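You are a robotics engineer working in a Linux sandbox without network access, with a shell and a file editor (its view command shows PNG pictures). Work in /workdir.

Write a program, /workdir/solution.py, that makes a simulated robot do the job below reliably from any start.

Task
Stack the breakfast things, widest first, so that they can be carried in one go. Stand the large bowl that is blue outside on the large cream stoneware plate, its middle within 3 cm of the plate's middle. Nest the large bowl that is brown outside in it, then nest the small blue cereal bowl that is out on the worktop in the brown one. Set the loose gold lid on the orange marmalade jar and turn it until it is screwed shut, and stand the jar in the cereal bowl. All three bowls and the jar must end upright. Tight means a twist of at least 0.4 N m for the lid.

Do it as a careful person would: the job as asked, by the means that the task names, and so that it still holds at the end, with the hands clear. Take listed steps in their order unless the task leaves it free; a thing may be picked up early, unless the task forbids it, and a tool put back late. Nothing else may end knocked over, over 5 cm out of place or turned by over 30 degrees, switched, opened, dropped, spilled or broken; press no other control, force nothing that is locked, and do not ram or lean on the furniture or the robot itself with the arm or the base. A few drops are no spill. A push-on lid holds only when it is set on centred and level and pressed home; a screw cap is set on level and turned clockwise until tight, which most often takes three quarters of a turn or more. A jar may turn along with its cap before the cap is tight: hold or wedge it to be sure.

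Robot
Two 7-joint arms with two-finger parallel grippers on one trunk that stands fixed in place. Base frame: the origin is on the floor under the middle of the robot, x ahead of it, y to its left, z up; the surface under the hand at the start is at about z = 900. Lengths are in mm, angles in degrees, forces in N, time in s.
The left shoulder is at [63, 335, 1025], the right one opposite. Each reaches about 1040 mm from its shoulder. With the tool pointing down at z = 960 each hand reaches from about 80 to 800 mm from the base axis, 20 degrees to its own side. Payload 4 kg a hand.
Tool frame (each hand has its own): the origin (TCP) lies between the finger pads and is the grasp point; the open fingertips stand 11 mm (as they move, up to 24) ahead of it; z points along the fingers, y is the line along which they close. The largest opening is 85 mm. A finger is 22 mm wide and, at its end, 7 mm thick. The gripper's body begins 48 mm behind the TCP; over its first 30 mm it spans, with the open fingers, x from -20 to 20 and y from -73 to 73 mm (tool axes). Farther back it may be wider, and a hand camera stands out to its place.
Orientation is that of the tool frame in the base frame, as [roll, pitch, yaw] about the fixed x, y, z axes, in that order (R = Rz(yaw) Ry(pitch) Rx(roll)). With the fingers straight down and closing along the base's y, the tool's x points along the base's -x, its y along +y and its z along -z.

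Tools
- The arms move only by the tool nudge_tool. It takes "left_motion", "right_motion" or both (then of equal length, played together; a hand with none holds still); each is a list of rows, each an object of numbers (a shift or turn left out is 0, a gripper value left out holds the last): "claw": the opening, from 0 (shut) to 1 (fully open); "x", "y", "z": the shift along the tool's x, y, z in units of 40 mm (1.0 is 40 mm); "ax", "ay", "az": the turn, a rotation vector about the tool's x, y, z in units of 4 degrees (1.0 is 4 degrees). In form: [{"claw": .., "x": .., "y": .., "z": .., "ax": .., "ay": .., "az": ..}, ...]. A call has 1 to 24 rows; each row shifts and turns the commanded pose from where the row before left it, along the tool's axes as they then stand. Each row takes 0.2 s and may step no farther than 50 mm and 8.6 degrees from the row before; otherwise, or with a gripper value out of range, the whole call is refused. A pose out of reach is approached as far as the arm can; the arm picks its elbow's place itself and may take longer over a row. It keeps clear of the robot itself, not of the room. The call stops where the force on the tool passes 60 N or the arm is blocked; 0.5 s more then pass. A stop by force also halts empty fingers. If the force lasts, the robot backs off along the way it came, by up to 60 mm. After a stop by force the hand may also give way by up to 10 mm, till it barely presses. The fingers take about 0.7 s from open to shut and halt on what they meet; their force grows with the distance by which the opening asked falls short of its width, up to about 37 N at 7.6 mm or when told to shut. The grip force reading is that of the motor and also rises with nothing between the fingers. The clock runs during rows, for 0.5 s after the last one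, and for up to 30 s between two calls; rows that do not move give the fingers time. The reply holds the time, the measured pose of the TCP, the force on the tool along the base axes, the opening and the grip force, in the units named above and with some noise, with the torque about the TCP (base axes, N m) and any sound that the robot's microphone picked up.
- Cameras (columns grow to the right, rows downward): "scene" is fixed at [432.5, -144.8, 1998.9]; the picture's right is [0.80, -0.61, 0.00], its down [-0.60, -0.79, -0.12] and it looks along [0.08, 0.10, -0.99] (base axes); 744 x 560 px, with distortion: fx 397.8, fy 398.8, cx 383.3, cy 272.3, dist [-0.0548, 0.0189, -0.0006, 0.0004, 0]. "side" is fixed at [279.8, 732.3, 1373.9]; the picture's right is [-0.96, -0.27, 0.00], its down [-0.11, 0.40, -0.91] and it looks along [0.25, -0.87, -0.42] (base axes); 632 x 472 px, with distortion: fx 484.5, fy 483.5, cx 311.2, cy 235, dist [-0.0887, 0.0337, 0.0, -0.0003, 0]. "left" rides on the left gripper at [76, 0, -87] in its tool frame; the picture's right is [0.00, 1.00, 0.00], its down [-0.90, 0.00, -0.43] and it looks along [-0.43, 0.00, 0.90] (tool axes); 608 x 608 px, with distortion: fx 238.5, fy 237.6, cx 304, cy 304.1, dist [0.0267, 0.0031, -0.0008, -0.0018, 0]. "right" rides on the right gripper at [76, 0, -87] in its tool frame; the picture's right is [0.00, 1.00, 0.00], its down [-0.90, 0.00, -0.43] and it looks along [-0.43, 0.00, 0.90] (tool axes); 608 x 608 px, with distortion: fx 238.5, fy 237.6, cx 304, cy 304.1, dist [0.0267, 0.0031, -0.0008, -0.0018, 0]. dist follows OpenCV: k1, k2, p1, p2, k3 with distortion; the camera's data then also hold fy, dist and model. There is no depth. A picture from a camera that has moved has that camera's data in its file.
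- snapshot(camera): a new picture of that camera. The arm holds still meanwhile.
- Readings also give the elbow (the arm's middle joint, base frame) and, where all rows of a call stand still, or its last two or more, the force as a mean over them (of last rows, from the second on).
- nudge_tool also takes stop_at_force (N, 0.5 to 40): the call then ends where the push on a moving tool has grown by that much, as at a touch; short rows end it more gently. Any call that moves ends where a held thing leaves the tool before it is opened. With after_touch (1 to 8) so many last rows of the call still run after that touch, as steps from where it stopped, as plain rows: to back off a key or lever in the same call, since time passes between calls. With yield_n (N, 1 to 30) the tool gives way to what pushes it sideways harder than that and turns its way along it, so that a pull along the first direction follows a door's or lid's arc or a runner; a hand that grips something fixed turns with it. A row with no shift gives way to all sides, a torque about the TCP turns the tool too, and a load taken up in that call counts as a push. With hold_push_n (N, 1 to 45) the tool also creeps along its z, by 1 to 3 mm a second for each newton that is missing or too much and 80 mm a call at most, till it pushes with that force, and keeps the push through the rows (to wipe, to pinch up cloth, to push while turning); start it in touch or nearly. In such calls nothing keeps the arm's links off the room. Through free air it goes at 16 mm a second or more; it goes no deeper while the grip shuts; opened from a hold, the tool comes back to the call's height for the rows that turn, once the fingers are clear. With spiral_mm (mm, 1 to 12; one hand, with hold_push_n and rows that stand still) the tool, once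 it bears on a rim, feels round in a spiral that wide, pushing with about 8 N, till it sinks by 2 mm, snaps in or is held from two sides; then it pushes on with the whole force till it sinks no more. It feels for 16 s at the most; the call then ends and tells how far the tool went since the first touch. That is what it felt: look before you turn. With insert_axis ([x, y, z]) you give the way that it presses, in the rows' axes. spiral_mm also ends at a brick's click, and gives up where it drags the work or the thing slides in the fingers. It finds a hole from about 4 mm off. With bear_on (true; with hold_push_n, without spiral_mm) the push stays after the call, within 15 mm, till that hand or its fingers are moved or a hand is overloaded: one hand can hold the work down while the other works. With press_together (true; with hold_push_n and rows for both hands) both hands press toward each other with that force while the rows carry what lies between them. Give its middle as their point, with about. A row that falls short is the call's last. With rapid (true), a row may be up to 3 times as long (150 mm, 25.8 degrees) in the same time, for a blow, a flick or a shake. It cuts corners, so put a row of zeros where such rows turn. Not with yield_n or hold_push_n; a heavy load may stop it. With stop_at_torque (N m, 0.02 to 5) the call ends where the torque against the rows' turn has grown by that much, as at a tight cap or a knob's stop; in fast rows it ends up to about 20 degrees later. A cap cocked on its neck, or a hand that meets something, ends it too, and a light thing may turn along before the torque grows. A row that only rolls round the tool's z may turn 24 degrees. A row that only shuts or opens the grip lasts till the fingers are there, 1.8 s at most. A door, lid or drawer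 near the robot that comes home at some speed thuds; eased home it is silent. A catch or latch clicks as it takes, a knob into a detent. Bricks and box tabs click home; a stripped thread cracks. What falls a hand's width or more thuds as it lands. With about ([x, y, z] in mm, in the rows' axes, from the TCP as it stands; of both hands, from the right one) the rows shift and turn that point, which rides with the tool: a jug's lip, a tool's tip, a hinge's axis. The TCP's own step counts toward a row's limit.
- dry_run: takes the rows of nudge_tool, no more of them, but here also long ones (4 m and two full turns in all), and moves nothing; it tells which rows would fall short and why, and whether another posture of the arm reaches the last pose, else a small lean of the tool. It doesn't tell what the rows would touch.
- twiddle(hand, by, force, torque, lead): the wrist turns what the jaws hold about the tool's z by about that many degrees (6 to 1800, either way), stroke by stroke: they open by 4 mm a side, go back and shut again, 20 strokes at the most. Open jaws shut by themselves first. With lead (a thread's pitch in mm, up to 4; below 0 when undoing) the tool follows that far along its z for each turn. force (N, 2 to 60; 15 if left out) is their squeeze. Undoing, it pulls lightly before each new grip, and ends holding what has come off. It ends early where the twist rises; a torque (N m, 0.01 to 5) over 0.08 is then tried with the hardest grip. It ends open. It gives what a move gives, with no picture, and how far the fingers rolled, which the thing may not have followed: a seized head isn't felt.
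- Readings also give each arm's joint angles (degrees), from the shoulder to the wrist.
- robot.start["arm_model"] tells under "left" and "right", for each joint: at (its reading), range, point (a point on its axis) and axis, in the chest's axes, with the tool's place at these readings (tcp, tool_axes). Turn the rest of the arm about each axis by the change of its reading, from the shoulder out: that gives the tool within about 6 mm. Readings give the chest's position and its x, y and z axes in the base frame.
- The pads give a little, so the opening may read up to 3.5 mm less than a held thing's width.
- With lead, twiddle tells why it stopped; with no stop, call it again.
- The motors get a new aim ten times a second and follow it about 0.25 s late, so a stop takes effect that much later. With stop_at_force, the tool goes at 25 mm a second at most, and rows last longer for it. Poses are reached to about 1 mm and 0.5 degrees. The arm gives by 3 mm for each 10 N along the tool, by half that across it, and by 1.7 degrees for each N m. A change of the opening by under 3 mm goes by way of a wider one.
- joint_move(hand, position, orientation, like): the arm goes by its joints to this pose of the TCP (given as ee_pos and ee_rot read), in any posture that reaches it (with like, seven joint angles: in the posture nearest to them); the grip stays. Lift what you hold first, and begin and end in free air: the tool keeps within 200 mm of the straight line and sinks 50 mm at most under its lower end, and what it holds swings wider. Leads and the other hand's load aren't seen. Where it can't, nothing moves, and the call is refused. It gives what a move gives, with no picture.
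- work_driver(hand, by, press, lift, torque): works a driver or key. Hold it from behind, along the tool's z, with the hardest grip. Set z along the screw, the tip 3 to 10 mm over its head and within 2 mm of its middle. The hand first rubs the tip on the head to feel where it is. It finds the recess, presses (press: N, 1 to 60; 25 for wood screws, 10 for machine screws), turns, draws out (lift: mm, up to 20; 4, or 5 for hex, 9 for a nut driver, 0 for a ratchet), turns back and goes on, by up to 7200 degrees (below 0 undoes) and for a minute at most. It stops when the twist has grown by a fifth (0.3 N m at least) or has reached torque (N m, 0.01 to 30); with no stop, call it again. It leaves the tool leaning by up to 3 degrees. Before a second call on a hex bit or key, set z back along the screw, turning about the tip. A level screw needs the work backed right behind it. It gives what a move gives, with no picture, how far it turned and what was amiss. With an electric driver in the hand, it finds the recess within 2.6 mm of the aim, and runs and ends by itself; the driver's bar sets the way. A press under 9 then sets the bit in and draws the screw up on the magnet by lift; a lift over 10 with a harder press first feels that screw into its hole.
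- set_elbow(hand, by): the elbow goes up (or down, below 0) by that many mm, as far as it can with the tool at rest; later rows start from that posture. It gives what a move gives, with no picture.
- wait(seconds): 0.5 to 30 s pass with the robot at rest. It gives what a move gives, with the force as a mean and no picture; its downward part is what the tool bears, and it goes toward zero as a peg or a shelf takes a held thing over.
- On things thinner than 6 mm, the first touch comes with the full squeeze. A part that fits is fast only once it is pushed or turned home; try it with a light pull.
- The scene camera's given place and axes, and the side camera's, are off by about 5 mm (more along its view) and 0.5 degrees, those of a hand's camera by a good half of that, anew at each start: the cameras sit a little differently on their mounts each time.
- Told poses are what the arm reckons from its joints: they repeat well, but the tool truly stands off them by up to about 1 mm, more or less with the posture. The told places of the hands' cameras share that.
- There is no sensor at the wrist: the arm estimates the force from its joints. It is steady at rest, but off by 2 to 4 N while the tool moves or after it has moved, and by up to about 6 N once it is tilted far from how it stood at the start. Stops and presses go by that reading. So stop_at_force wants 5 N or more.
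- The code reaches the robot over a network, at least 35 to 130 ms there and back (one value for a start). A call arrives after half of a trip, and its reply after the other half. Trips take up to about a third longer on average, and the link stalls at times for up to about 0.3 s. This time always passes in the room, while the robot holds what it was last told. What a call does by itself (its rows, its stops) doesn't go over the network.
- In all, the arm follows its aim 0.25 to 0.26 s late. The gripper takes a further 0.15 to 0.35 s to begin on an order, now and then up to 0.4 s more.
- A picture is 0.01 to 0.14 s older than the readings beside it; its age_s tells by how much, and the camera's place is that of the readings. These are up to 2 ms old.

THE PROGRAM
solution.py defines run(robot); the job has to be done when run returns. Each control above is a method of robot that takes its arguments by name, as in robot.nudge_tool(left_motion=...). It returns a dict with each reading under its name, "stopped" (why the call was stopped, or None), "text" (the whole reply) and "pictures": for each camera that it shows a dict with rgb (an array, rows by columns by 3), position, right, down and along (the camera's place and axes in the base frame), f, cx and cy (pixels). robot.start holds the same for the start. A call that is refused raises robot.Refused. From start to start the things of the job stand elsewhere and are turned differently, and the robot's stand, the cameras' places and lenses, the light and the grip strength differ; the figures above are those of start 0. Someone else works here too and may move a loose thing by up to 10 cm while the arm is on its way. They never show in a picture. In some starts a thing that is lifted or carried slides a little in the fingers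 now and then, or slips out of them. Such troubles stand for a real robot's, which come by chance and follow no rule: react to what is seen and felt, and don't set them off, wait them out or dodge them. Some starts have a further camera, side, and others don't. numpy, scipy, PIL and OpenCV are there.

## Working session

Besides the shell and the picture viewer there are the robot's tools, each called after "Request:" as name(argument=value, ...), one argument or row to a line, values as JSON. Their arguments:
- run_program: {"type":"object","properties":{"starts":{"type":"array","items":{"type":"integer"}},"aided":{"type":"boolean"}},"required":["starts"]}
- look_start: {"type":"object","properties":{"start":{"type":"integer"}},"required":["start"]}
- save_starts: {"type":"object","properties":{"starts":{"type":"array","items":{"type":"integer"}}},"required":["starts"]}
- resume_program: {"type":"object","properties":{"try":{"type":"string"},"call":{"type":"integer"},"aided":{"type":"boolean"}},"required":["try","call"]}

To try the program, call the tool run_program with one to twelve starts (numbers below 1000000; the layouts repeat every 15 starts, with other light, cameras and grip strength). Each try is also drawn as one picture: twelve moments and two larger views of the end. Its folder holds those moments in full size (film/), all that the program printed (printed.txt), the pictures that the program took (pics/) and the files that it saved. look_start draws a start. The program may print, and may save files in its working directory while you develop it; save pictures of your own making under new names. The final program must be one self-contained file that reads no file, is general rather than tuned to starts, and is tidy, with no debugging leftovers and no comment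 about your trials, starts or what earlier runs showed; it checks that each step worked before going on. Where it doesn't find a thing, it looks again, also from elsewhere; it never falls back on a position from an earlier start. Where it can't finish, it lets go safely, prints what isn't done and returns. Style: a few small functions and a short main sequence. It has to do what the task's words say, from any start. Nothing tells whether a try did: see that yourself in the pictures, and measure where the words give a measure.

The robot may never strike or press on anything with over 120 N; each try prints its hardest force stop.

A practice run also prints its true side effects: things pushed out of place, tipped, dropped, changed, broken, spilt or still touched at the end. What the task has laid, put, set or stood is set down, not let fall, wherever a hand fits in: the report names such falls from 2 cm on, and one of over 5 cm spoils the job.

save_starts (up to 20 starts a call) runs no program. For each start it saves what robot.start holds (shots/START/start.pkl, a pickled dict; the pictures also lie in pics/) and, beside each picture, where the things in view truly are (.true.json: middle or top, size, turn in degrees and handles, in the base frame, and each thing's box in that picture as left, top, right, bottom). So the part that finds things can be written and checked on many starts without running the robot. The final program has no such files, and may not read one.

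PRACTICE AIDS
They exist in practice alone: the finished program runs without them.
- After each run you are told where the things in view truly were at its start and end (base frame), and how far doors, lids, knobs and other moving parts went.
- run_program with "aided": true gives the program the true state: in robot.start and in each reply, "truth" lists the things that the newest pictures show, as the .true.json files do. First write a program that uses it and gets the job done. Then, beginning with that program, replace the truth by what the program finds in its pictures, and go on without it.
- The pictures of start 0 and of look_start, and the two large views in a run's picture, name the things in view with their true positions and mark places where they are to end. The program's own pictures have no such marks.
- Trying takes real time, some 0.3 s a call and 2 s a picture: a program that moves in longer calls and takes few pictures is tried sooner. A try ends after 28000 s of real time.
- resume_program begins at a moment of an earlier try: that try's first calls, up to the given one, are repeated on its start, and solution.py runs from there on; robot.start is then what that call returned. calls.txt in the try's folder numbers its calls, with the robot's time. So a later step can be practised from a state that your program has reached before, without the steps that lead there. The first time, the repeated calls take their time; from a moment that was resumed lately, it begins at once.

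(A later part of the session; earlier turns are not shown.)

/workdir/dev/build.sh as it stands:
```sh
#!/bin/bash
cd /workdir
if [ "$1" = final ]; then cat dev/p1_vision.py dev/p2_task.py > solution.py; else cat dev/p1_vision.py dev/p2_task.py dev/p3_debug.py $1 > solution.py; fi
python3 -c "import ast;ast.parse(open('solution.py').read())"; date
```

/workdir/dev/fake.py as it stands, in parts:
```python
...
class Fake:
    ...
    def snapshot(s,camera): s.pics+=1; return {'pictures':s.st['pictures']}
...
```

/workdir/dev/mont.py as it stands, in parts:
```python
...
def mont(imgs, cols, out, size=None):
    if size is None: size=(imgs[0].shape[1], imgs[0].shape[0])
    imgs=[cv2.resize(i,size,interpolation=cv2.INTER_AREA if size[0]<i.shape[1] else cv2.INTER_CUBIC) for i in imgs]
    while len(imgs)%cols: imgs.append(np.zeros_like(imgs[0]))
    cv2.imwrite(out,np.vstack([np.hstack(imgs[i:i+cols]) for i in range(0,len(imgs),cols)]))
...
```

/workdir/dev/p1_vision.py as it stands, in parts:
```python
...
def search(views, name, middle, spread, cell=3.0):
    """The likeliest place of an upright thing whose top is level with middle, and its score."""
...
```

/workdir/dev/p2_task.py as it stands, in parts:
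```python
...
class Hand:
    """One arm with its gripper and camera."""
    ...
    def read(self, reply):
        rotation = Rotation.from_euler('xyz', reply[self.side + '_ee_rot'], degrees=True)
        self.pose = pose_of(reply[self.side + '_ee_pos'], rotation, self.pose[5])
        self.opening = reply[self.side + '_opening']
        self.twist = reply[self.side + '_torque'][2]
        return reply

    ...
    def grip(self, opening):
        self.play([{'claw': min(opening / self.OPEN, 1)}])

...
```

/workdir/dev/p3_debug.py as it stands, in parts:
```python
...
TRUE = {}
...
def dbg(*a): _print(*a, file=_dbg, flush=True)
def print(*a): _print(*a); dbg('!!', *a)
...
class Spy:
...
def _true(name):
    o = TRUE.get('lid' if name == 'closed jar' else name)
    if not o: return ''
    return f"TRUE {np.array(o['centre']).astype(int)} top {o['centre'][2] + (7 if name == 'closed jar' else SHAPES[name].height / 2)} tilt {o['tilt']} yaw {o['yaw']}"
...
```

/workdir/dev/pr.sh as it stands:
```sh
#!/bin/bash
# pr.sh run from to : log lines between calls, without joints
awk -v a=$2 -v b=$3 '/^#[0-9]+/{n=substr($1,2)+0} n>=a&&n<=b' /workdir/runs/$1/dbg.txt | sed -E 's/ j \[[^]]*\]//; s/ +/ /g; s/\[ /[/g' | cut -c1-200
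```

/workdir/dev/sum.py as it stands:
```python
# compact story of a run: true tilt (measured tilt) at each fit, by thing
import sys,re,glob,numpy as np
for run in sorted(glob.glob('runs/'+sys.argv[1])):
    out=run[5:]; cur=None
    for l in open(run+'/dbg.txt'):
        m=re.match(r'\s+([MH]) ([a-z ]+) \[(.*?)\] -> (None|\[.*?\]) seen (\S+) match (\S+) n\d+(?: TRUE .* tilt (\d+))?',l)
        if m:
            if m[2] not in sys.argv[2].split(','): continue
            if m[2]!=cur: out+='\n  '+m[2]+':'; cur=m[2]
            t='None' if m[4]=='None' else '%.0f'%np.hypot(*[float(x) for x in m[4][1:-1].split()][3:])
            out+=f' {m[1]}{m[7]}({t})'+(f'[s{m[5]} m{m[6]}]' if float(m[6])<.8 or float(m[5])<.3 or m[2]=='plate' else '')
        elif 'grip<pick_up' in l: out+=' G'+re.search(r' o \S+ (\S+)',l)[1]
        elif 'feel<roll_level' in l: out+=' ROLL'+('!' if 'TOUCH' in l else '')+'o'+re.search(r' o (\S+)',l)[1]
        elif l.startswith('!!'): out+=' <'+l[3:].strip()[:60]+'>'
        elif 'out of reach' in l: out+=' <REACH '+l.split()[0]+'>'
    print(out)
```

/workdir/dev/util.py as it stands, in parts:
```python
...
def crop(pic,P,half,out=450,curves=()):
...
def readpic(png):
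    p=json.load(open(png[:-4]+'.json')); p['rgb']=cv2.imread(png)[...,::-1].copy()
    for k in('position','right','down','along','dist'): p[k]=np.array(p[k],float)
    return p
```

```bash
cd /workdir && grep -n '!!' runs/025_start30/dbg.txt | head -4; n=$(grep -n 'M lid' runs/025_start30/dbg.txt | head -1 | cut -d: -f1); sed -n "$((n-4)),$((n+85))p" runs/025_start30/dbg.txt | sed -E 's/ j \[[^]]*\]//; s/ +/ /g; s/\[ /[/g' | cut -c1-190
```

```text
119:!! Trouble: the cereal bowl is not in the fingers
236:!! Trouble: the lid is not where it was
290:!! Trouble: the lid sits askew on the jar
331:!! Trouble: the lid sits askew on the jar
#129 197.5 l move<travel [624.4 127.2 1110.5] F [-0.3 0.1 1.9] Tz 0.02 o 85.1 0.0 
#130 200.5 l move<travel [624.6 128. 965.7] F [0. -0.5 0.1] Tz -0.02 o 85.1 0.1 
#131 snap left
 S lid 1 [589. 100. 914.] 0.76
 M lid [624. 127. 914. 0. 0.] -> [586.3 95.9 911.8 -0. 0. ] seen 0.99 match 0.97 n3 TRUE [586 97 907] top 914.0 tilt 0 yaw -96.0
#132 202.5 l move<travel [623.1 127. 1110.4] F [-0.3 1.2 -0.8] Tz 0.0 o 85.1 0.1 
#133 203.5 l move<travel [586.7 96.5 1109.7] F [0.8 0.7 0.5] Tz 0.01 o 85.1 0.0 
#134 206.5 l move<travel [586.4 94.7 963.8] F [0.8 0. 1.7] Tz 0.15 o 85.1 0.1 
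#135 snap left
 S lid 1 [585.3 96.9 911.8] 0.81
 M lid [586.3 95.9 911.8 -0. 0. ] -> [586.2 97.3 914.3 -0. 0. ] seen 1.00 match 0.97 n1 TRUE [586 97 907] top 914.0 tilt 0 yaw -96.0
#136 207.8 l move<pick_up [586.3 97.7 932.7] F [-1. 0.2 1.3] Tz 0.04 o 85.1 0.1 
#137 209.0 l feel<<genexpr> [585.9 96.7 921.4] F [0.2 0.1 0. ] Tz 0.09 o 85.1 0.0 
#138 210.9 l grip<pick_up [585.9 96.6 921.7] F [-0.5 -0.7 -0.2] Tz 0.09 o 61.2 40.7 
#139 211.9 l move<carry [585.9 96.2 941.3] F [0.1 0.5 -0.5] Tz -0.09 o 61.2 40.9 
#140 snap left
 H lid [586.2 96.9 933.9 -0. 0. ] -> [586.3 95.5 931.8 -0. 0. ] seen 0.75 match 0.91 n1 TRUE [586 96 926] top 933.0 tilt 0 yaw -96.0
#141 213.1 l move<carry [585.7 96.8 961.5] F [-0.5 1.6 -0.1] Tz -0.11 o 61.2 41.1 
#142 snap left
 H lid [586.1 96.1 952. -0. 0. ] -> [586.3 96.4 952.1 -0. 0. ] seen 0.74 match 0.96 n1 TRUE [586 96 947] top 954.0 tilt 0 yaw -96.0
#143 214.4 l move<carry [585.4 96.8 999.6] F [0.4 -0.4 0.4] Tz -0.21 o 61.2 41.1 
#144 snap left
 H lid [586. 96.4 990.2 -0. 0. ] -> [585.6 96.5 991.3 -0. 0. ] seen 0.75 match 0.98 n1 TRUE [586 97 985] top 992.0 tilt 0 yaw -96.0
#145 216.2 l move<carry [585.4 96.3 1054.9] F [-0.7 0. 0.3] Tz -0.1 o 61.2 40.8 
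#146 snap left
 H lid [585.6 96. 1046.6 -0. -0.1] -> [586.3 95.9 1045.4 -0. -0.1] seen 0.75 match 0.96 n1 TRUE [586 96 1041] top 1048.0 tilt 0 yaw -96.0
#147 218.6 l move<carry [442.7 116.5 1073.2] F [-0.6 0.5 0.3] Tz 0.19 o 61.2 40.9 
#148 snap left
 H lid [443.6 116.1 1063.7 -0.2 0.1] -> [443.3 115.5 1063.2 -0.2 0.1] seen 0.75 match 0.93 n1 TRUE [444 116 1059] top 1066.0 tilt 0 yaw -96.0
 S jar 1 [466.1 185.2 1002.8] 0.69
 M jar [468.1 187.2 1002.8 0. 0. ] -> [467.8 187.7 1002.6 0. 0. ] seen 1.00 match 1.00 n1 TRUE [468 188 951] top 1002.5 tilt 0 yaw -90.0
#149 220.4 l move<carry [467.3 189. 1072.8] F [-0.2 -1.1 0.2] Tz 0.05 o 61.2 41.0 
#150 221.4 l move<carry [467.7 187.4 1050.9] F [-0.6 0.1 0.5] Tz 0.04 o 61.2 40.7 
#151 snap left
 H lid [468.4 186.5 1040.9 0.2 -0.3] -> [468.1 186.2 1041. 0.2 -0.3] seen 0.75 match 0.97 n1 TRUE [468 187 1036] top 1043.0 tilt 1 yaw -96.0
#152 222.6 l move<carry [466.7 189.2 1039.9] F [0.8 0.6 -0.7] Tz 0.11 o 61.2 39.8 
#153 224.9 l feel<set_down [466.5 188.5 1011.5] F [-0.8 -0.5 0.3] Tz 0.03 o 61.2 39.7 TOUCH 
#154 226.3 l grip<let_go [467.6 188.8 1010.8] F [1. -0.1 -2.8] Tz 0.02 o 84.4 0.1 
#155 228.1 l move<let_go [467.4 188.9 1066.7] F [-1.3 -0.4 0.8] Tz 0.05 o 84.8 0.0 
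#156 snap left
 S lid 1 [451.8 216.3 1001.6] 0.0
 M lid [466.8 187.3 1001.6 0.1 0.2] -> None seen 1.00 match 0.01 n3 TRUE [606 135 907] top 914.0 tilt 180 yaw -130.0
#157 229.9 l move<inspect [467.3 189.4 1177.2] F [-0.3 0. 2.4] Tz 0.07 o 84.8 0.0 
#158 snap left
 S lid 1 [571.8 164.3 1001.6] 0.41
 M lid [466.8 187.3 1001.6 0.1 0.2] -> None seen 1.00 match 0.31 n3 TRUE [606 135 907] top 914.0 tilt 180 yaw -130.0
!! Trouble: the lid is not where it was
#159 231.5 l move<travel [397.8 135.2 1117.8] F [1.1 1.2 0.6] Tz -0.03 o 84.8 0.0 
#160 232.5 l move<travel [398.6 135.5 1118.8] F [0.1 0.7 -0.4] Tz -0.02 o 84.8 0.0 
#161 snap left
 S lid 1 [543.8 150.3 1008.6] 0.32
 M lid [466.8 187.3 1008.6 0. 0. ] -> None seen 1.00 match 0.22 n3 TRUE [606 135 907] top 914.0 tilt 180 yaw -130.0
#162 235.1 l move<travel [359. 370.5 1220.3] F [0.2 -0.2 0.5] Tz -0.14 o 84.8 0.1 
#163 snap left
#164 snap right
#165 snap scene
 S lid 3 [597. 136. 914.] 0.89
#166 238.9 l move<travel [529.5 83.9 1110.3] F [-0.6 0.3 0.7] Tz 0.0 o 84.8 0.0 
#167 239.9 l move<travel [527.5 84.3 1110.3] F [-0.6 -0.6 0.9] Tz 0.1 o 84.8 0.0 
#168 snap left
 S lid 1 [604. 135. 914.] 0.82
 M lid [597. 136. 914. 0. 0.] -> [602.8 135.2 924.3 0. -0. ] seen 1.00 match 1.00 n1 TRUE [606 135 907] top 914.0 tilt 180 yaw -130.0
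#169 241.7 l move<travel [603.3 135.5 1109.1] F [-0.9 -0.5 -0.3] Tz -0.02 o 84.8 0.1 
#170 244.4 l move<travel [603.2 135.2 976.8] F [-1.3 0.2 1.1] Tz 0.04 o 84.8 0.1 
#171 snap left
 S lid 1 [605.8 140.2 924.3] 0.82
 M lid [602.8 135.2 924.3 0. -0. ] -> [605.5 135.2 916.7 0. 0. ] seen 1.00 match 0.97 n1 TRUE [606 135 907] top 914.0 tilt 180 yaw -130.0
#172 246.0 l move<pick_up [605.6 134.9 935.6] F [-0.7 -0.3 1.2] Tz -0.06 o 84.8 0.0 
#173 247.2 l feel<<genexpr> [605.9 135.4 923.3] F [-1.1 -0.7 0.6] Tz -0.05 o 84.8 0.0 
#174 249.1 l grip<pick_up [605.7 134.9 923.4] F [-0.6 -0.2 -0.3] Tz -0.08 o 61.2 40.5 
#175 250.1 l move<carry [605.3 135.3 943.6] F [-0.7 0.4 -0.4] Tz -0.12 o 61.2 40.8 
#176 snap left
 H lid [605.1 135.6 936.9 0.1 0. ] -> [605.9 133.1 932.8 0.1 0. ] seen 0.77 match 1.00 n1 TRUE [606 135 927] top 934.0 tilt 180 yaw -130.0
#177 251.3 l move<carry [605.6 135.1 963.4] F [-1. 0.2 -0.6] Tz -0.02 o 61.2 40.3 
#178 snap left
 H lid [606.2 132.9 952.6 0.1 0. ] -> [605.9 132.7 952.5 0.1 0. ] seen 0.77 match 1.00 n1 TRUE [606 134 947] top 954.0 tilt 180 yaw -130.0
#179 252.8 l move<carry [605.6 134.9 998.9] F [-2.2 -1.1 -0.8] Tz -0.01 o 61.2 40.8 
#180 snap left
 H lid [605.9 132.5 988. 0.1 -0.1] -> [606. 132.8 988.1 0.1 -0.1] seen 0.77 match 0.99 n1 TRUE [606 135 983] top 990.0 tilt 180 yaw -130.0
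#181 254.6 l move<carry [605.4 134.4 1057.2] F [-0.6 0.1 -0.9] Tz -0.01 o 61.2 40.7 
#182 snap left
 H lid [605.8 132.3 1046.4 0.1 0. ] -> [606. 132.6 1046.6 0.1 0. ] seen 0.76 match 0.99 n1 TRUE [606 134 1041] top 1048.0 tilt 180 yaw -130.0
#183 257.2 l move<carry [442.1 115.9 1073.1] F [0.3 0.3 -0.5] Tz -0.03 o 61.2 40.4 
#184 snap left
 H lid [442.1 114.1 1062.5 0.5 -0.3] -> [442.1 113.7 1061. 0.5 -0.3] seen 0.76 match 0.91 n1 TRUE [443 115 1057] top 1064.0 tilt 180 yaw -150.0
 S jar 1 [455.8 195.7 1002.6] 0.15
 M jar [467.8 187.7 1002.6 0. 0. ] -> [433.3 200.2 1002.5 0. 0. ] seen 1.00 match 1.00 n3 TRUE [433 201 951] top 1002.5 tilt 0 yaw -90.0
#185 259.2 l move<carry [433.5 203. 1072.7] F [-0.2 0.6 -0.2] Tz 0.05 o 61.2 40.2 
#186 260.2 l move<carry [433.1 202.5 1052.7] F [0. -0.5 -0.4] Tz 0.12 o 61.2 40.6 
#187 snap left
```

```bash
cd /workdir && cat > dev/lid.py <<'EOF'
import sys,re,glob
for run in sorted(glob.glob('runs/'+sys.argv[1])):
    try: L=open(run+'/dbg.txt').read().split('\n')
    except: continue
    cur=None; jar=None
    for i,l in enumerate(L):
        if l.startswith('    M jar'): jar=re.search(r'-> (\[.*?\]|None).*TRUE (\[.*?\])',l)
        if l.startswith('    H '): cur=l
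        if 'feel<set_down' in l and cur and cur.startswith('    H lid') and 'feel<set_down' not in L[i-1]:
            f=lambda s:' '.join(s.strip('[]').split()[:3])
            h=re.search(r'-> (\[.*?\]|None).*TRUE (\[.*?\]) top (\S+) tilt (\d+)',cur)
            out=f"{run[5:]} jar {f(jar[1])} T{f(jar[2])[:-4]} | lid {f(h[1])} T{f(h[2])[:-5]} {h[3]} t{h[4]} |"
            for m in L[i-1:i+9]:
                if 'set_down' in m or 'grip<let_go' in m:
                    g=re.search(r'(\[.*?\]) F (\[.*?\])',m); out+=f" {f(g[1])} F{g[2].strip('[]').split()[2]}{'!' if 'TOUCH' in m else ''};"
                if m.startswith('    M lid'): g=re.search(r'TRUE (\[.*?\]) top (\S+) tilt (\d+)',m); out+=f" end {f(g[1])[:-5]} {g[2]} t{g[3]}"; break
            print(out)
EOF
python3 dev/lid.py '02[15]*'; grep -i 'sound\|heard\|thud' runs/025_start30/dbg.txt | cut -c1-60,150-400 | head; sed -n 152,156p runs/025_start30/calls.txt | cut -c1-300
```

```text
021_start20 jar 409.4 251. 1003. T408 252 | lid 409.8 250.6 1041.9 T408 251 1043.0 t0 | 408.1 252.3 1017.1 F0.8!; 408.2 252.2 1017.1 F0.8; end 408 251 1009.0 t0
021_start21 jar 467.6 234.7 1003.5 T468 234 | lid 467.1 234.6 1042.2 T467 234 1044.0 t0 | 468.9 234.7 1017.9 F1.1!; 468.9 234.7 1017.8 F0.9; end 469 234 1009.0 t0
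021_start22 jar 467.3 235.4 1002.8 T469 235 | lid 466.9 235.3 1041. T468 235 1043.0 t0 | 469.4 235.7 1014.8 F0.7!; 469.4 235.7 1014.8 F0.7; end 470 236 1009.0 t0
021_start23 jar 489.7 204.1 1002.7 T490 205 | lid 487.4 203.4 1038.2 T487 204 1040.0 t0 | 489.1 205.1 1015.5 F0.8!; 489.6 204.1 1015.2 F0.7; end 488 206 1009.0 t0
021_start24 jar 443.4 240.8 1002.6 T444 240 | lid 443.2 240.8 1041.3 T444 240 1042.0 t0 | 444.7 241.4 1017.8 F1.5!; 444.8 241.4 1017.8 F1.1; end 444 240 1009.0 t0
021_start25 jar 419.7 237.6 1002.7 T419 239 | lid 419.6 237.2 1040.5 T418 238 1042.0 t0 | 418.6 239.3 1015.8 F2.2!; 418.6 239.3 1015.8 F0.7; end 419 238 1009.0 t0
021_start26 jar 464.3 166.2 1002.9 T462 167 | lid None T462 166 1079.0 t0 | 463.1 167.3 1020.7 F-0.7!; 463.1 167.3 1020.7 F-0.1; end 462 167 1009.0 t0
021_start27 jar 417.4 236.1 1003. T416 237 | lid 417.2 236.4 1041.6 T416 236 1042.0 t0 | 417.4 235.2 1023.6 F1.4!; 417.2 235.2 1023.6 F0.3!; 416.7 235. 1016.2 F6.1; 416.4 235.1 1016.2 F0.; end 417 235 1009.0 t0
025_start28 jar 496. 277. 1002.6 T497 277 | lid 495.8 276.5 1040. T497 276 1042.0 t1 | 497. 277.3 1017.8 F0.2!; 496.9 277.3 1017.8 F-0.4; end 497 277 1009.0 t0
025_start29 jar 443.1 187.1 1003.1 T443 185 | lid 442.3 186.9 1041.8 T443 185 1043.0 t0 | 443.8 187.5 1017.1 F1.!; 445.1 187.4 1017. F0.2; end 443 185 1009.0 t0
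025_start30 jar 467.8 187.7 1002.6 T468 188 | lid 468.1 186.2 1041. T468 187 1043.0 t1 | 466.5 188.5 1011.5 F0.3!; 467.6 188.8 1010.8 F-2.8; end 606 13 914.0 t180
025_start30 jar 433.3 200.2 1002.5 T433 201 | lid 433.8 200.8 1042.3 T434 202 1044.0 t180 | 433.1 201.8 1026. F2.3!; 432.9 201.8 1026. F1.6!; 433.1 201.9 1025.9 F5.8; 432.9 202. 1026. F0.3; end 434 202 1017.0 t180
025_start30 jar 432.6 200.4 1002.3 T433 201 | lid 432.4 201.6 1040.8 T432 203 1042.0 t179 | 431.8 201.2 1021.7 F1.6!; 431.7 201.1 1021.7 F0.3!; 432. 201.6 1021.6 F4.9; 431.9 201.4 1021.7 F-0.6; end 431 203 1017.0 t180
025_start30 jar 432.6 200.2 1002.1 T433 201 | lid 433.3 201. 1042. T433 202 1043.0 t180 | 432.1 200.5 1022.4 F1.4!; 432.1 200.6 1022.4 F1.2!; 432.8 200.8 1022.6 F4.4; 432.8 200.9 1022.6 F-0.4; end 434 202 1017.0 t180
025_start30 jar 433.3 200.3 1002. T433 201 | lid 433.5 201. 1040.9 T433 202 1043.0 t180 | 432.4 200.1 1024. F0.!; 432.6 200.2 1023.9 F1.2!; 432.6 200.4 1023.8 F3.6; 432.6 200.4 1023.9 F-0.2; end 433 201 1017.0 t180
025_start30 jar 433.4 200.3 1001.9 T433 200 | lid 434.2 201. 1040.9 T434 202 1042.0 t179 | 432. 200.6 1022.3 F1.7!; 432. 200.6 1022.3 F1.!; 432.1 201.4 1022.1 F5.7; 432.1 201.3 1022.2 F1.6; end 433 202 1017.0 t180
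025_start30 jar 433.2 200.3 1001.8 T433 200 | lid 434. 200.5 1040.4 T434 202 1042.0 t180 | 432.6 201.4 1022.9 F1.1!; 432.5 201.4 1022.9 F1.4!; 432.7 201.8 1022.9 F4.2; 432.7 201.8 1023. F-0.8; end 433 202 1017.0 t180
025_start31 jar 447.3 180.3 1002.3 T448 183 | lid 445.9 179.5 1038. T446 182 1040.0 t0 | 447.3 181.2 1017.8 F0.6!; 447.4 181.2 1017.7 F1.2; end 447 183 1009.0 t0
025_start32 jar 517.7 287.2 1002.7 T517 287 | lid 517.2 287.7 1041.7 T516 287 1043.0 t0 | 518.3 286.4 1024.2 F0.5!; 517.3 288. 1016.6 F-0.6!; 517.9 287.6 1016.5 F-0.1; end 517 287 1009.0 t0
025_start33 jar 386.1 201.2 1003.1 T386 200 | lid 387.2 200.9 1042.9 T386 200 1044.0 t0 | 385.8 201.5 1016.5 F2.3!; 385.8 201.5 1016.5 F1.7; end 385 200 1009.0 t0
025_start34 jar 516. 235.6 1002.7 T517 235 | lid 515.9 235.4 1041. T517 235 1043.0 t0 | 516.7 235. 1015.7 F2.3!; 516.7 235.1 1015.7 F1.7; end 517 235 1009.0 t0
025_start36 jar 503.2 222.2 1002.9 T503 224 | lid 503.1 222.6 1041.9 T502 223 1043.0 t0 | 502.3 223.4 1017.9 F0.8!; 502.3 223.5 1017.9 F0.1; end 502 223 1009.0 t0
025_start46 jar 507.2 249.3 1002.8 T505 250 | lid 506.6 250.1 1041.7 T504 250 1043.0 t0 | 505.5 250.4 1025.4 F-1.2!; 506.4 250.8 1018.1 F0.3!; 505.5 250.4 1018.2 F-2.; end 505 249 1009.0 t0
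025_start64 jar 518.7 236.6 1002.4 T518 236 | lid 518.5 235.2 1040.3 T518 235 1043.0 t0 | 518.4 238.4 1016.4 F-0.2!; 518.4 238.4 1016.4 F0.3; end 518 236 1009.0 t0
025_start69 jar 444.6 240.1 1002.4 T446 242 | lid 443.9 240.8 1041.7 T445 242 1043.0 t0 | 445. 240.9 1014.9 F1.4!; 445. 240.9 1014.9 F0.; end 446 242 1009.0 t0
025_start70 jar 418.7 236.1 1003. T418 236 | lid 419.4 235.6 1041.3 T419 236 1043.0 t0 | 418. 236.5 1016.6 F1.2!; 418. 236.5 1016.6 F0.; end 418 236 1009.0 t0
152 222.6 s nudge_tool
153 224.9 s nudge_tool
154 226.3 s nudge_tool
155 228.1 s nudge_tool
156 228.2 s snapshot
```

View /workdir/runs/025_start30/film.png

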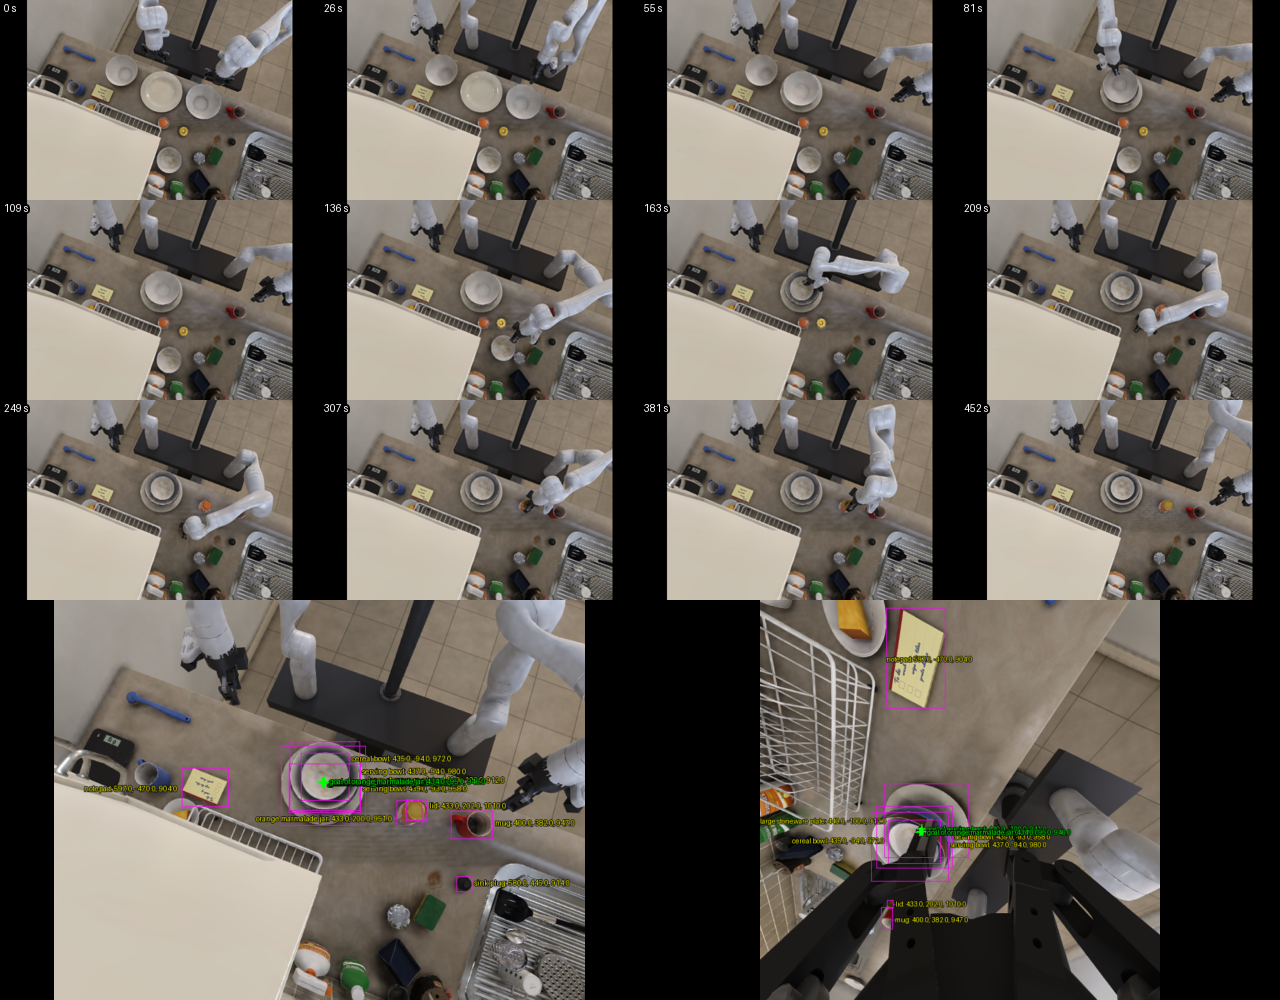

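```bash
cd /workdir && cat dev/e12.py | head -20; cat > dev/x1.py <<'EOF'

def run(robot):
    robot = Spy(robot); h = Hand(robot, 'left')
    def show(tag):
        for cam in ('left', 'side'):
            r = robot.snapshot(camera=cam); cv2.imwrite(f'{tag}_{cam}.png', r['pictures'][cam]['rgb'][..., ::-1])
        print(tag, h.pose, h.opening, _true('lid'), _true('jar'))
    print(robot.start['text'][:600])
    show('a')
    h.grip(85); print(robot.last['text'][:100])
    show('b')
EOF
dev/build.sh dev/x1.py
```

```text
def run(robot):
    r = Spy(robot); hand = Hand(r, 'left'); hand.pose[5] = (hand.pose[5] + 180) % 360 - 180
    name = 'closed jar'; place = np.array([435, -41, 1060, 0, 0.]); hand.view()
    def looks():
        for out, up, lean in ((70, 95, 25), (90, 70, 35), (100, 50, 45), (110, 40, 55)):
            hand.move(leaning(place[:3] + out * way(160) + up * UP, -20, lean, 160))
            v = hand.view(); p = measure(v, name, [place], [10, 10, 3, 10, 10])
            print(out, up, lean, 'angle', round(np.degrees(np.arctan2(apart(v.eye, place), v.eye[2] - place[2]))), p, _true(name))
    looks()
    hand.move(leaning(place[:3] + 70 * UP, 70))
    hand.move(leaning(place[:3] + 20 * UP, 70), 100)
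    hand.reach_round(leaning(place[:3] - 32 * UP, 70), name)
    hand.grip(0); r.snapshot(camera='left'); print('gripped', hand.opening, _true(name), _true('jar'))
    hand.move(shifted(hand.pose, 5 * UP), 40); r.snapshot(camera='left'); print('lifted', hand.opening, _true(name), _true('jar'))
    hand.feel(shifted(hand.pose, -10 * UP), 6); hand.grip(85); hand.move(shifted(hand.pose, 100 * UP), 100)
    looks()
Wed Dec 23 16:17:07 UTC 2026
```

Request:
resume_program(
  try="025_start30",
  call=153,
  aided=true,
)

```text
start 30: the program ran to its end; ended at 227 s after 5 calls; force stops 0; side effects: jam jar/cap is still touched; picture: runs/026_start30/film.png
truly, at the start (base frame, mm): serving bowl middle [420.0, 170.0, 950.0], turned -90.0 degrees; large stoneware plate middle [440.0, -100.0, 912.0], turned -90.0 degrees; serving bowl middle [420.0, -380.0, 950.0], turned -90.0 degrees; serving bowl top [420.0, 170.0, 908.0], turned -90.0 degrees; cereal bowl middle [821.0, 100.0, 934.0], turned -83.0 degrees; serving bowl brown top [420.0, -380.0, 908.0], turned -90.0 degrees; orange marmalade jar middle [630.0, -10.0, 951.0], turned -90.0 degrees; dirty bowl top [821.0, 100.0, 908.0], turned -83.0 degrees; mug middle [400.0, 382.0, 947.0], turned -90.0 degrees; lid middle [630.0, 130.0, 907.0], turned -90.0 degrees
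truly, at the end (base frame, mm): serving bowl middle [439.0, -93.0, 958.0], turned -129.0 degrees; large stoneware plate middle [440.0, -100.0, 912.0], turned -90.0 degrees; serving bowl middle [437.0, -94.0, 980.0], turned -69.0 degrees; serving bowl top [439.0, -93.0, 916.0], turned -129.0 degrees; cereal bowl middle [435.0, -94.0, 972.0], turned -99.0 degrees; serving bowl brown top [436.0, -96.0, 938.0], turned -69.0 degrees; orange marmalade jar middle [451.0, 195.0, 954.0], turned -91.0 degrees; dirty bowl top [434.0, -95.0, 946.0], turned -99.0 degrees; lid middle [457.0, 192.0, 1005.0], turned -97.0 degrees; mug middle [400.0, 382.0, 947.0], turned -90.0 degrees; sink plug middle [580.0, 445.0, 914.0], turned -90.0 degrees; sponge middle [702.0, 363.0, 916.0]; steel scourer middle [750.0, 278.0, 916.0]; notepad middle [597.0, -470.0, 904.0], turned -90.0 degrees; book rest middle [876.0, 326.0, 941.0], turned -123.0 degrees
truly, parts that move: spray bottle trigger turns from 0 (shut) to 20 (open) degrees: -0 at the start, -0 to -0 on the way, -0 at the end; washing-up liquid flip lid turns from 0 (shut) to 150 (open) degrees: -0 at the start, -0 to -0 on the way, -0 at the end; wall cupboard light button slides from 0 (shut) to 2 (open) mm: -0 at the start, -0 to -0 on the way, -0 at the end
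time_s: 224.9
left_ee_pos: [466.6, 188.5, 1011.6]
left_ee_rot: [-179.8, -0.3, 70.1]
left_contact_force: [-0.8, -0.5, 0.3]
left_torque: [0.16, 0.03, 0.03]
left_opening: 61.2
left_finger_force: 39.6
left_joint angles: [-24.4, 39.2, -77.8, 88.9, 38.6, 83.4, -125.5]
left_elbow: [293.9, 447.0, 1354.9]
right_ee_pos: [360.1, -370.0, 1219.7]
right_ee_rot: [-167.1, 0.0, -65.3]
right_contact_force: [1.1, 2.7, 1.5]
right_torque: [-0.68, 0.35, 0.14]
right_opening: 46.1
right_finger_force: 0.0
right_joint angles: [0.4, -8.4, 13.3, 83.4, -5.9, 94.5, -53.4]
right_elbow: [-0.1, -336.2, 1441.1]
left joints all
a [ 466.6  188.5 1011.6    0.4    0.1   70.1] 61.2 TRUE [ 467  188 1003] top 1010.0 tilt 0 yaw -96.0 TRUE [467 188 952] top 1003.5 tilt 0 yaw -90.0
time_s: 226.5
left_ee_pos: [467.1, 189.1, 1011.5]
left_ee_rot: [-180.0, -0.3, 70.1]
left_contact_for
b [ 467.1  189.1 1011.5    0.3   -0.1   70.1] 84.8 TRUE [ 457  192 1005] top 1012.0 tilt 7 yaw -97.0 TRUE [451 195 954] top 1005.5 tilt 7 yaw -91.0
```

```bash
cd /workdir && python3 - <<'EOF'
import sys; sys.path.insert(0,'dev')
from util import *; from mont import mont
import glob
fs=sorted(glob.glob('runs/026_start30/pics/*.png')); print(fs)
ims=[]
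for f in fs:
    if 'left' in f or 'side' in f:
        p=readpic(f); ims.append(crop(p,[467,188,975 if 'side' in f else 1005],60 if 'side' in f else 170,500))
mont(ims[-4:],2,'tmp/a.png',(500,500))
EOF
cat runs/026_start30/dbg.txt | grep '^#' | cut -c1-250; dev/pr.sh 025_start30 62 78
```

```text
['runs/026_start30/pics/183_left.png', 'runs/026_start30/pics/184_side.png', 'runs/026_start30/pics/186_left.png', 'runs/026_start30/pics/187_side.png']
#1 snap left
#2 snap side
#3 226.5 l grip<run [ 467.1  189.1 1011.5] F [-0.4 -0.1 -0.6] Tz 0.05 o 84.8 0.0 j [-24, 39, -78, 89, 39, 83, -125]  
#4 snap left
#5 snap side
#62 104.0 r move<travel [312.4 -136.5 1110.2] F [1.4 1.8 1. ] Tz -0.05 o 46.1 0.0 
#63 105.2 r move<travel [311.3 -135.8 1076.6] F [-0.4 3.6 1.5] Tz -0.14 o 46.1 0.1 
#64 snap right
 S brown bowl 1 [441.7 -87.5 1029.2] 0.52
 M brown bowl [438.7 -90.5 1029.2 -1.2 1.5] -> [438.9 -90.4 1030.2 -1.4 1.5] seen 0.83 match 1.00 n1 TRUE [437 -95 980] top 1030.0 tilt 3 yaw -69.0
#65 106.4 r move<travel [311.2 -135.7 1110.1] F [1.2 3.2 0.8] Tz -0.09 o 46.1 0.1 
#66 108.8 r move<travel [359.9 -370. 1220. ] F [0.2 2.2 1. ] Tz 0.15 o 46.1 0.0 
#67 112.5 l move<travel [724.3 133.3 1109.2] F [-0.5 0.1 0.4] Tz -0.15 o 46.1 0.0 
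#68 114.9 l move<travel [724.9 133.7 1015. ] F [0.2 -1.4 0.6] Tz 0.11 o 46.1 0.0 
#69 snap left
 S cereal bowl 1 [821. 100. 968.] 0.72
 M cereal bowl [814. 101. 968. 0. 0.] -> [820.7 99.6 967.9 0.1 -0.8] seen 0.81 match 0.95 n1 TRUE [821 100 934] top 968.0 tilt 0 yaw -83.0
#70 116.1 l move<pick_up [737.9 128.4 995.4] F [-0.4 -0.5 -1.4] Tz 0.02 o 46.1 0.0 
#71 118.7 l feel<<genexpr> [753.3 124.3 956.6] F [0.4 -0.8 -0.3] Tz -0.11 o 46.1 0.1 
#72 121.3 l grip<pick_up [753.5 124.3 956.5] F [0.2 0. -0.7] Tz -0.06 o 12.1 40.9 
#73 123.0 l move<carry [753.8 124.4 977.1] F [-0.2 -0.8 -2.7] Tz -0.17 o 12.1 40.6 
#74 snap left
 H cereal bowl [820.8 99.6 989.2 -0.1 -1.3] -> [820.2 100.4 994. -1. -4. ] seen 0.58 match 0.93 n1 TRUE [824 99 960] top 994.0 tilt 4 yaw -83.0
#75 124.4 l move<carry [752.9 124.5 1002.8] F [-0.9 -0.5 -3.3] Tz -0.03 o 12.1 40.8 
#76 snap left
 H cereal bowl [819.3 100.5 1019.6 -1. -3.9] -> [816.7 102.2 1022.2 -0.9 -2.7] seen 0.63 match 0.82 n1 TRUE [823 100 986] top 1020.0 tilt 4 yaw -83.0
#77 126.2 l move<carry [753.3 124.6 1056.9] F [-0.8 -1.3 -3.2] Tz 0.09 o 12.1 40.7 
#78 snap left
 H cereal bowl [817.1 102.3 1076.3 -0.9 -2.7] -> [814.2 102.8 1077.4 -0.1 -2.4] seen 0.67 match 0.85 n1 TRUE [823 99 1039] top 1073.0 tilt 4 yaw -83.0
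```

View /workdir/tmp/a.png

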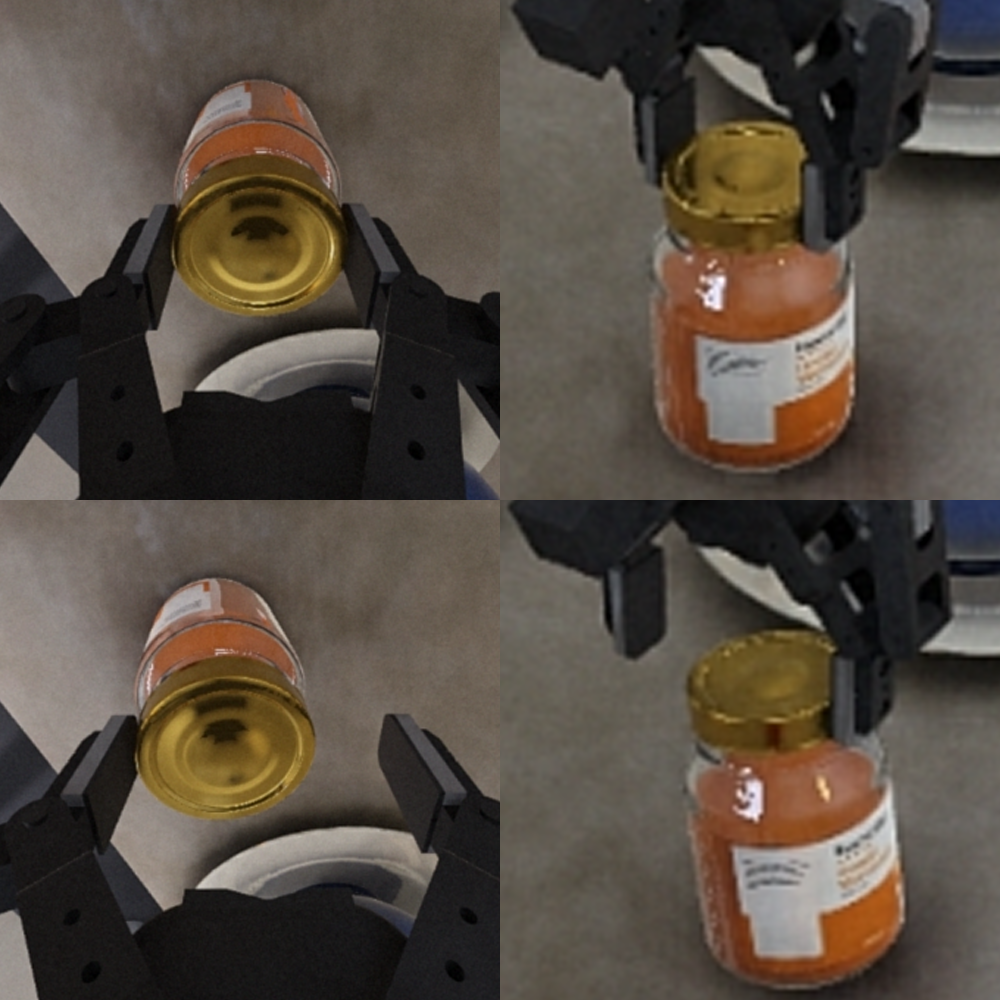

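```bash
cd /workdir && cat runs/0{1,2}*/printed.txt | grep Trouble | cut -c1-70 | sort | uniq -c | sort -rn | head -24; dev/pr.sh 025_start30 79 90 | cut -c1-170; grep -h -B6 -A12 '!! Trouble' runs/025_start33/dbg.txt | sed -E 's/ j \[[^]]*\]//; s/ +/ /g; s/\[ /[/g' | cut -c1-170;  python3 dev/sum.py '025_start31' 'blue bowl,brown bowl,cereal bowl'
```

```text
     19 Trouble: the plate is nowhere to be seen
     10 Trouble: the blue bowl has slid in the fingers
      8 Trouble: the right hand did not get there (fell short)
      6 Trouble: the lid sits askew on the jar
      6 Trouble: the brown bowl stands askew
      4 Trouble: the left hand did not get there (fell short)
      2 Trouble: the jar has slid in the fingers
      2 Trouble: the closed jar has slid in the fingers
      2 Trouble: the blue bowl stands askew
      1 Trouble: the right hand did not get there (stopped in row 1 (right han
      1 Trouble: the plate is not where it was
      1 Trouble: the lid is not where it was
      1 Trouble: the jar is not in the fingers
      1 Trouble: the fingers met something at the brown bowl
      1 Trouble: the cereal bowl is not in the fingers
      1 Trouble: the cereal bowl does not sit well in the fingers
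      1 Trouble: the brown bowl does not sit well in the fingers
#79 128.2 l move<carry [753.2 123.4 1127.6] F [0. -0.1 -0.1] Tz -0.2 o 0.0 26.7 
#80 129.0 l check_hold<carry [753.3 124.2 1128.2] F [-1.3 0.1 -0.4] Tz -0.17 o 0.0 32.3 stopped in row 2 (left hand): the held thing left the tool; the commanded pose is 
!! Trouble: the cereal bowl is not in the fingers
#81 130.7 l move<travel [619.5 104.1 1110.2] F [-0.2 -1.6 -0.1] Tz 0.17 o 85.1 0.0 
#82 131.7 l move<travel [619.5 104.4 1109.7] F [0.3 -0.6 0.1] Tz 0.13 o 85.1 0.1 
#83 snap left
 S cereal bowl 1 [725. 154.5 968. ] 0.57
 M cereal bowl [814. 101.5 968. 0. 0. ] -> [724.4 154.3 968.6 1.7 -0.1] seen 1.00 match 1.00 n27 TRUE [725 155 934] top 968.0 tilt 0 yaw -81.0
#84 134.1 l move<travel [634.8 185.5 1110.1] F [-0.5 0.3 0.8] Tz -0.2 o 46.4 0.0 
#85 136.3 l move<travel [634.7 185.7 1016.8] F [0.7 0.3 0.6] Tz -0.07 o 46.4 0.1 
#86 snap left
 S cereal bowl 1 [723.4 155.3 968.6] 0.73
 M cereal bowl [724.4 154.3 968.6 1.7 -0.1] -> [724.1 155.2 967.7 0.2 -0.3] seen 0.82 match 0.99 n1 TRUE [725 155 934] top 968.0 tilt 0 yaw -81.0
#87 137.5 l move<pick_up [641.5 185.1 994.5] F [-0.3 -0.8 -1.7] Tz -0.03 o 46.4 0.0 
#88 139.9 l feel<<genexpr> [657.5 179.4 957.6] F [-0.1 -1.1 0.7] Tz -0.1 o 46.4 0.1 
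#89 142.2 l grip<pick_up [657.4 180.3 957.5] F [-1. -0.3 0.2] Tz -0.21 o 12.1 40.8 
#90 143.9 l move<carry [656.9 180.1 977.9] F [-0.1 0.9 -2.1] Tz -0.24 o 12.1 40.9 
 H jar [581.6 -8. 1021.7 0.4 0.2] -> [582.5 -6.8 1017.5 0.4 0.2] seen 0.97 match 0.85 n1 TRUE [580 -7 971] top 1022.5 tilt 0 yaw -90.0
#101 165.8 l move<carry [578.7 -7. 1006.7] F [-1.2 0.9 -7.4] Tz -0.32 o 70.5 42.3 
#102 snap left
 H jar [581.8 -6.7 1033.3 0.4 0.2] -> [581.3 -6.6 1033.1 0.3 0.2] seen 0.98 match 0.84 n1 TRUE [580 -7 986] top 1037.5 tilt 0 yaw -90.0
#103 168.8 l move<carry [490.2 90.1 1007.4] F [1.4 2.1 1.5] Tz -0.23 o 0.0 34.6 stopped in row 11 (left hand): the held thing left the tool; the commanded pose is now the
#104 169.8 l check_hold<carry [490.8 89.1 1006.9] F [0.7 1.9 0.5] Tz -0.11 o 0.0 34.8 
!! Trouble: the jar is not in the fingers
#105 171.5 l grip<let_go [490.8 89.2 1006.8] F [0.9 2. 0.7] Tz -0.14 o 85.2 0.2 
#106 174.3 l move<let_go [447.3 104.9 1104.3] F [2.1 1.9 -1.1] Tz -0.27 o 85.2 0.1 
#107 175.5 l move<travel [447.2 105. 1110.3] F [1.2 1.2 -0.5] Tz -0.36 o 85.2 0.0 
#108 179.7 l move<travel [418.2 41.1 1112.4] F [1. 1. 0.4] Tz -0.03 o 85.2 0.0 
#109 180.7 l move<travel [418.1 41.6 1113.5] F [0.7 0.3 1.7] Tz -0.06 o 85.2 0.1 
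#110 snap left
 S jar 1 [540.6 16.6 1003. ] 0.67
 M jar [492.6 90.6 1003. 0. 0. ] -> [538.9 17.8 1002.9 0. 0. ] seen 1.00 match 0.85 n3 TRUE [541 13 951] top 1002.5 tilt 0 yaw -151.0
#111 183.9 l move<travel [495.2 10.5 1109.8] F [0.3 0.1 0.5] Tz -0.14 o 85.2 0.0 
#112 185.3 l move<travel [495.6 10.2 1060.5] F [0.2 -0.2 1.1] Tz -0.03 o 85.2 0.0 
#113 snap left
 S jar 1 [538.9 15.8 1002.9] 0.67
025_start31
  blue bowl: M0(1) M0(1) M0(1) G34.1 H1(1) H1(1) H1(1) H1(0) M0(1)
  brown bowl: M0(0) M0(0) G32.7 H1(1) H0(0) H0(0) H0(0) H0(0)
  blue bowl: M0(1)
  brown bowl: M21(22) ROLL!o4.4 M5(5) M5(5) ROLLo5.2 M6(6) M6(6) ROLLo4.8 M6(6) ROLLo5.2 M7(7) <Trouble: the brown bowl stands askew> M7(7) M7(7) ROLLo5.6 M7(7) ROLLo5.6 M9(9) ROLLo5.6 M11(11) ROLL!o3.6 M11(11) <Trouble: the brown bowl stands askew> M11(11) M11(11) ROLLo5.2 M7(7) ROLLo5.6 M8(8) M8(8) ROLLo5.2 M7(7) ROLLo5.2 M10(10) <Trouble: the brown bowl stands askew> M10(10) M10(10) ROLLo3.6 M8(8) M8(8) ROLLo5.6 M11(10) M11(10) ROLLo3.6 M8(8) ROLLo5.6 M11(11) <Trouble: the brown bowl stands askew> M11(11) M11(11) ROLL!o3.6 M8(8) ROLLo4.4 M11(10) ROLLo3.6 M1(1) M1(1)
  cereal bowl: M0(1) M0(2) G38.9 H5(5) H5(5) H5(5) H5(5) H1(1)
  brown bowl: M1(1)
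  cereal bowl: M1(2) G38.7 G38.7 <REACH #422> <Trouble: the right hand did not get there (fell short)> <REACH #436> <Trouble: the right hand did not get there (fell short)> G38.9
  brown bowl: M1(1) <All done.>
```

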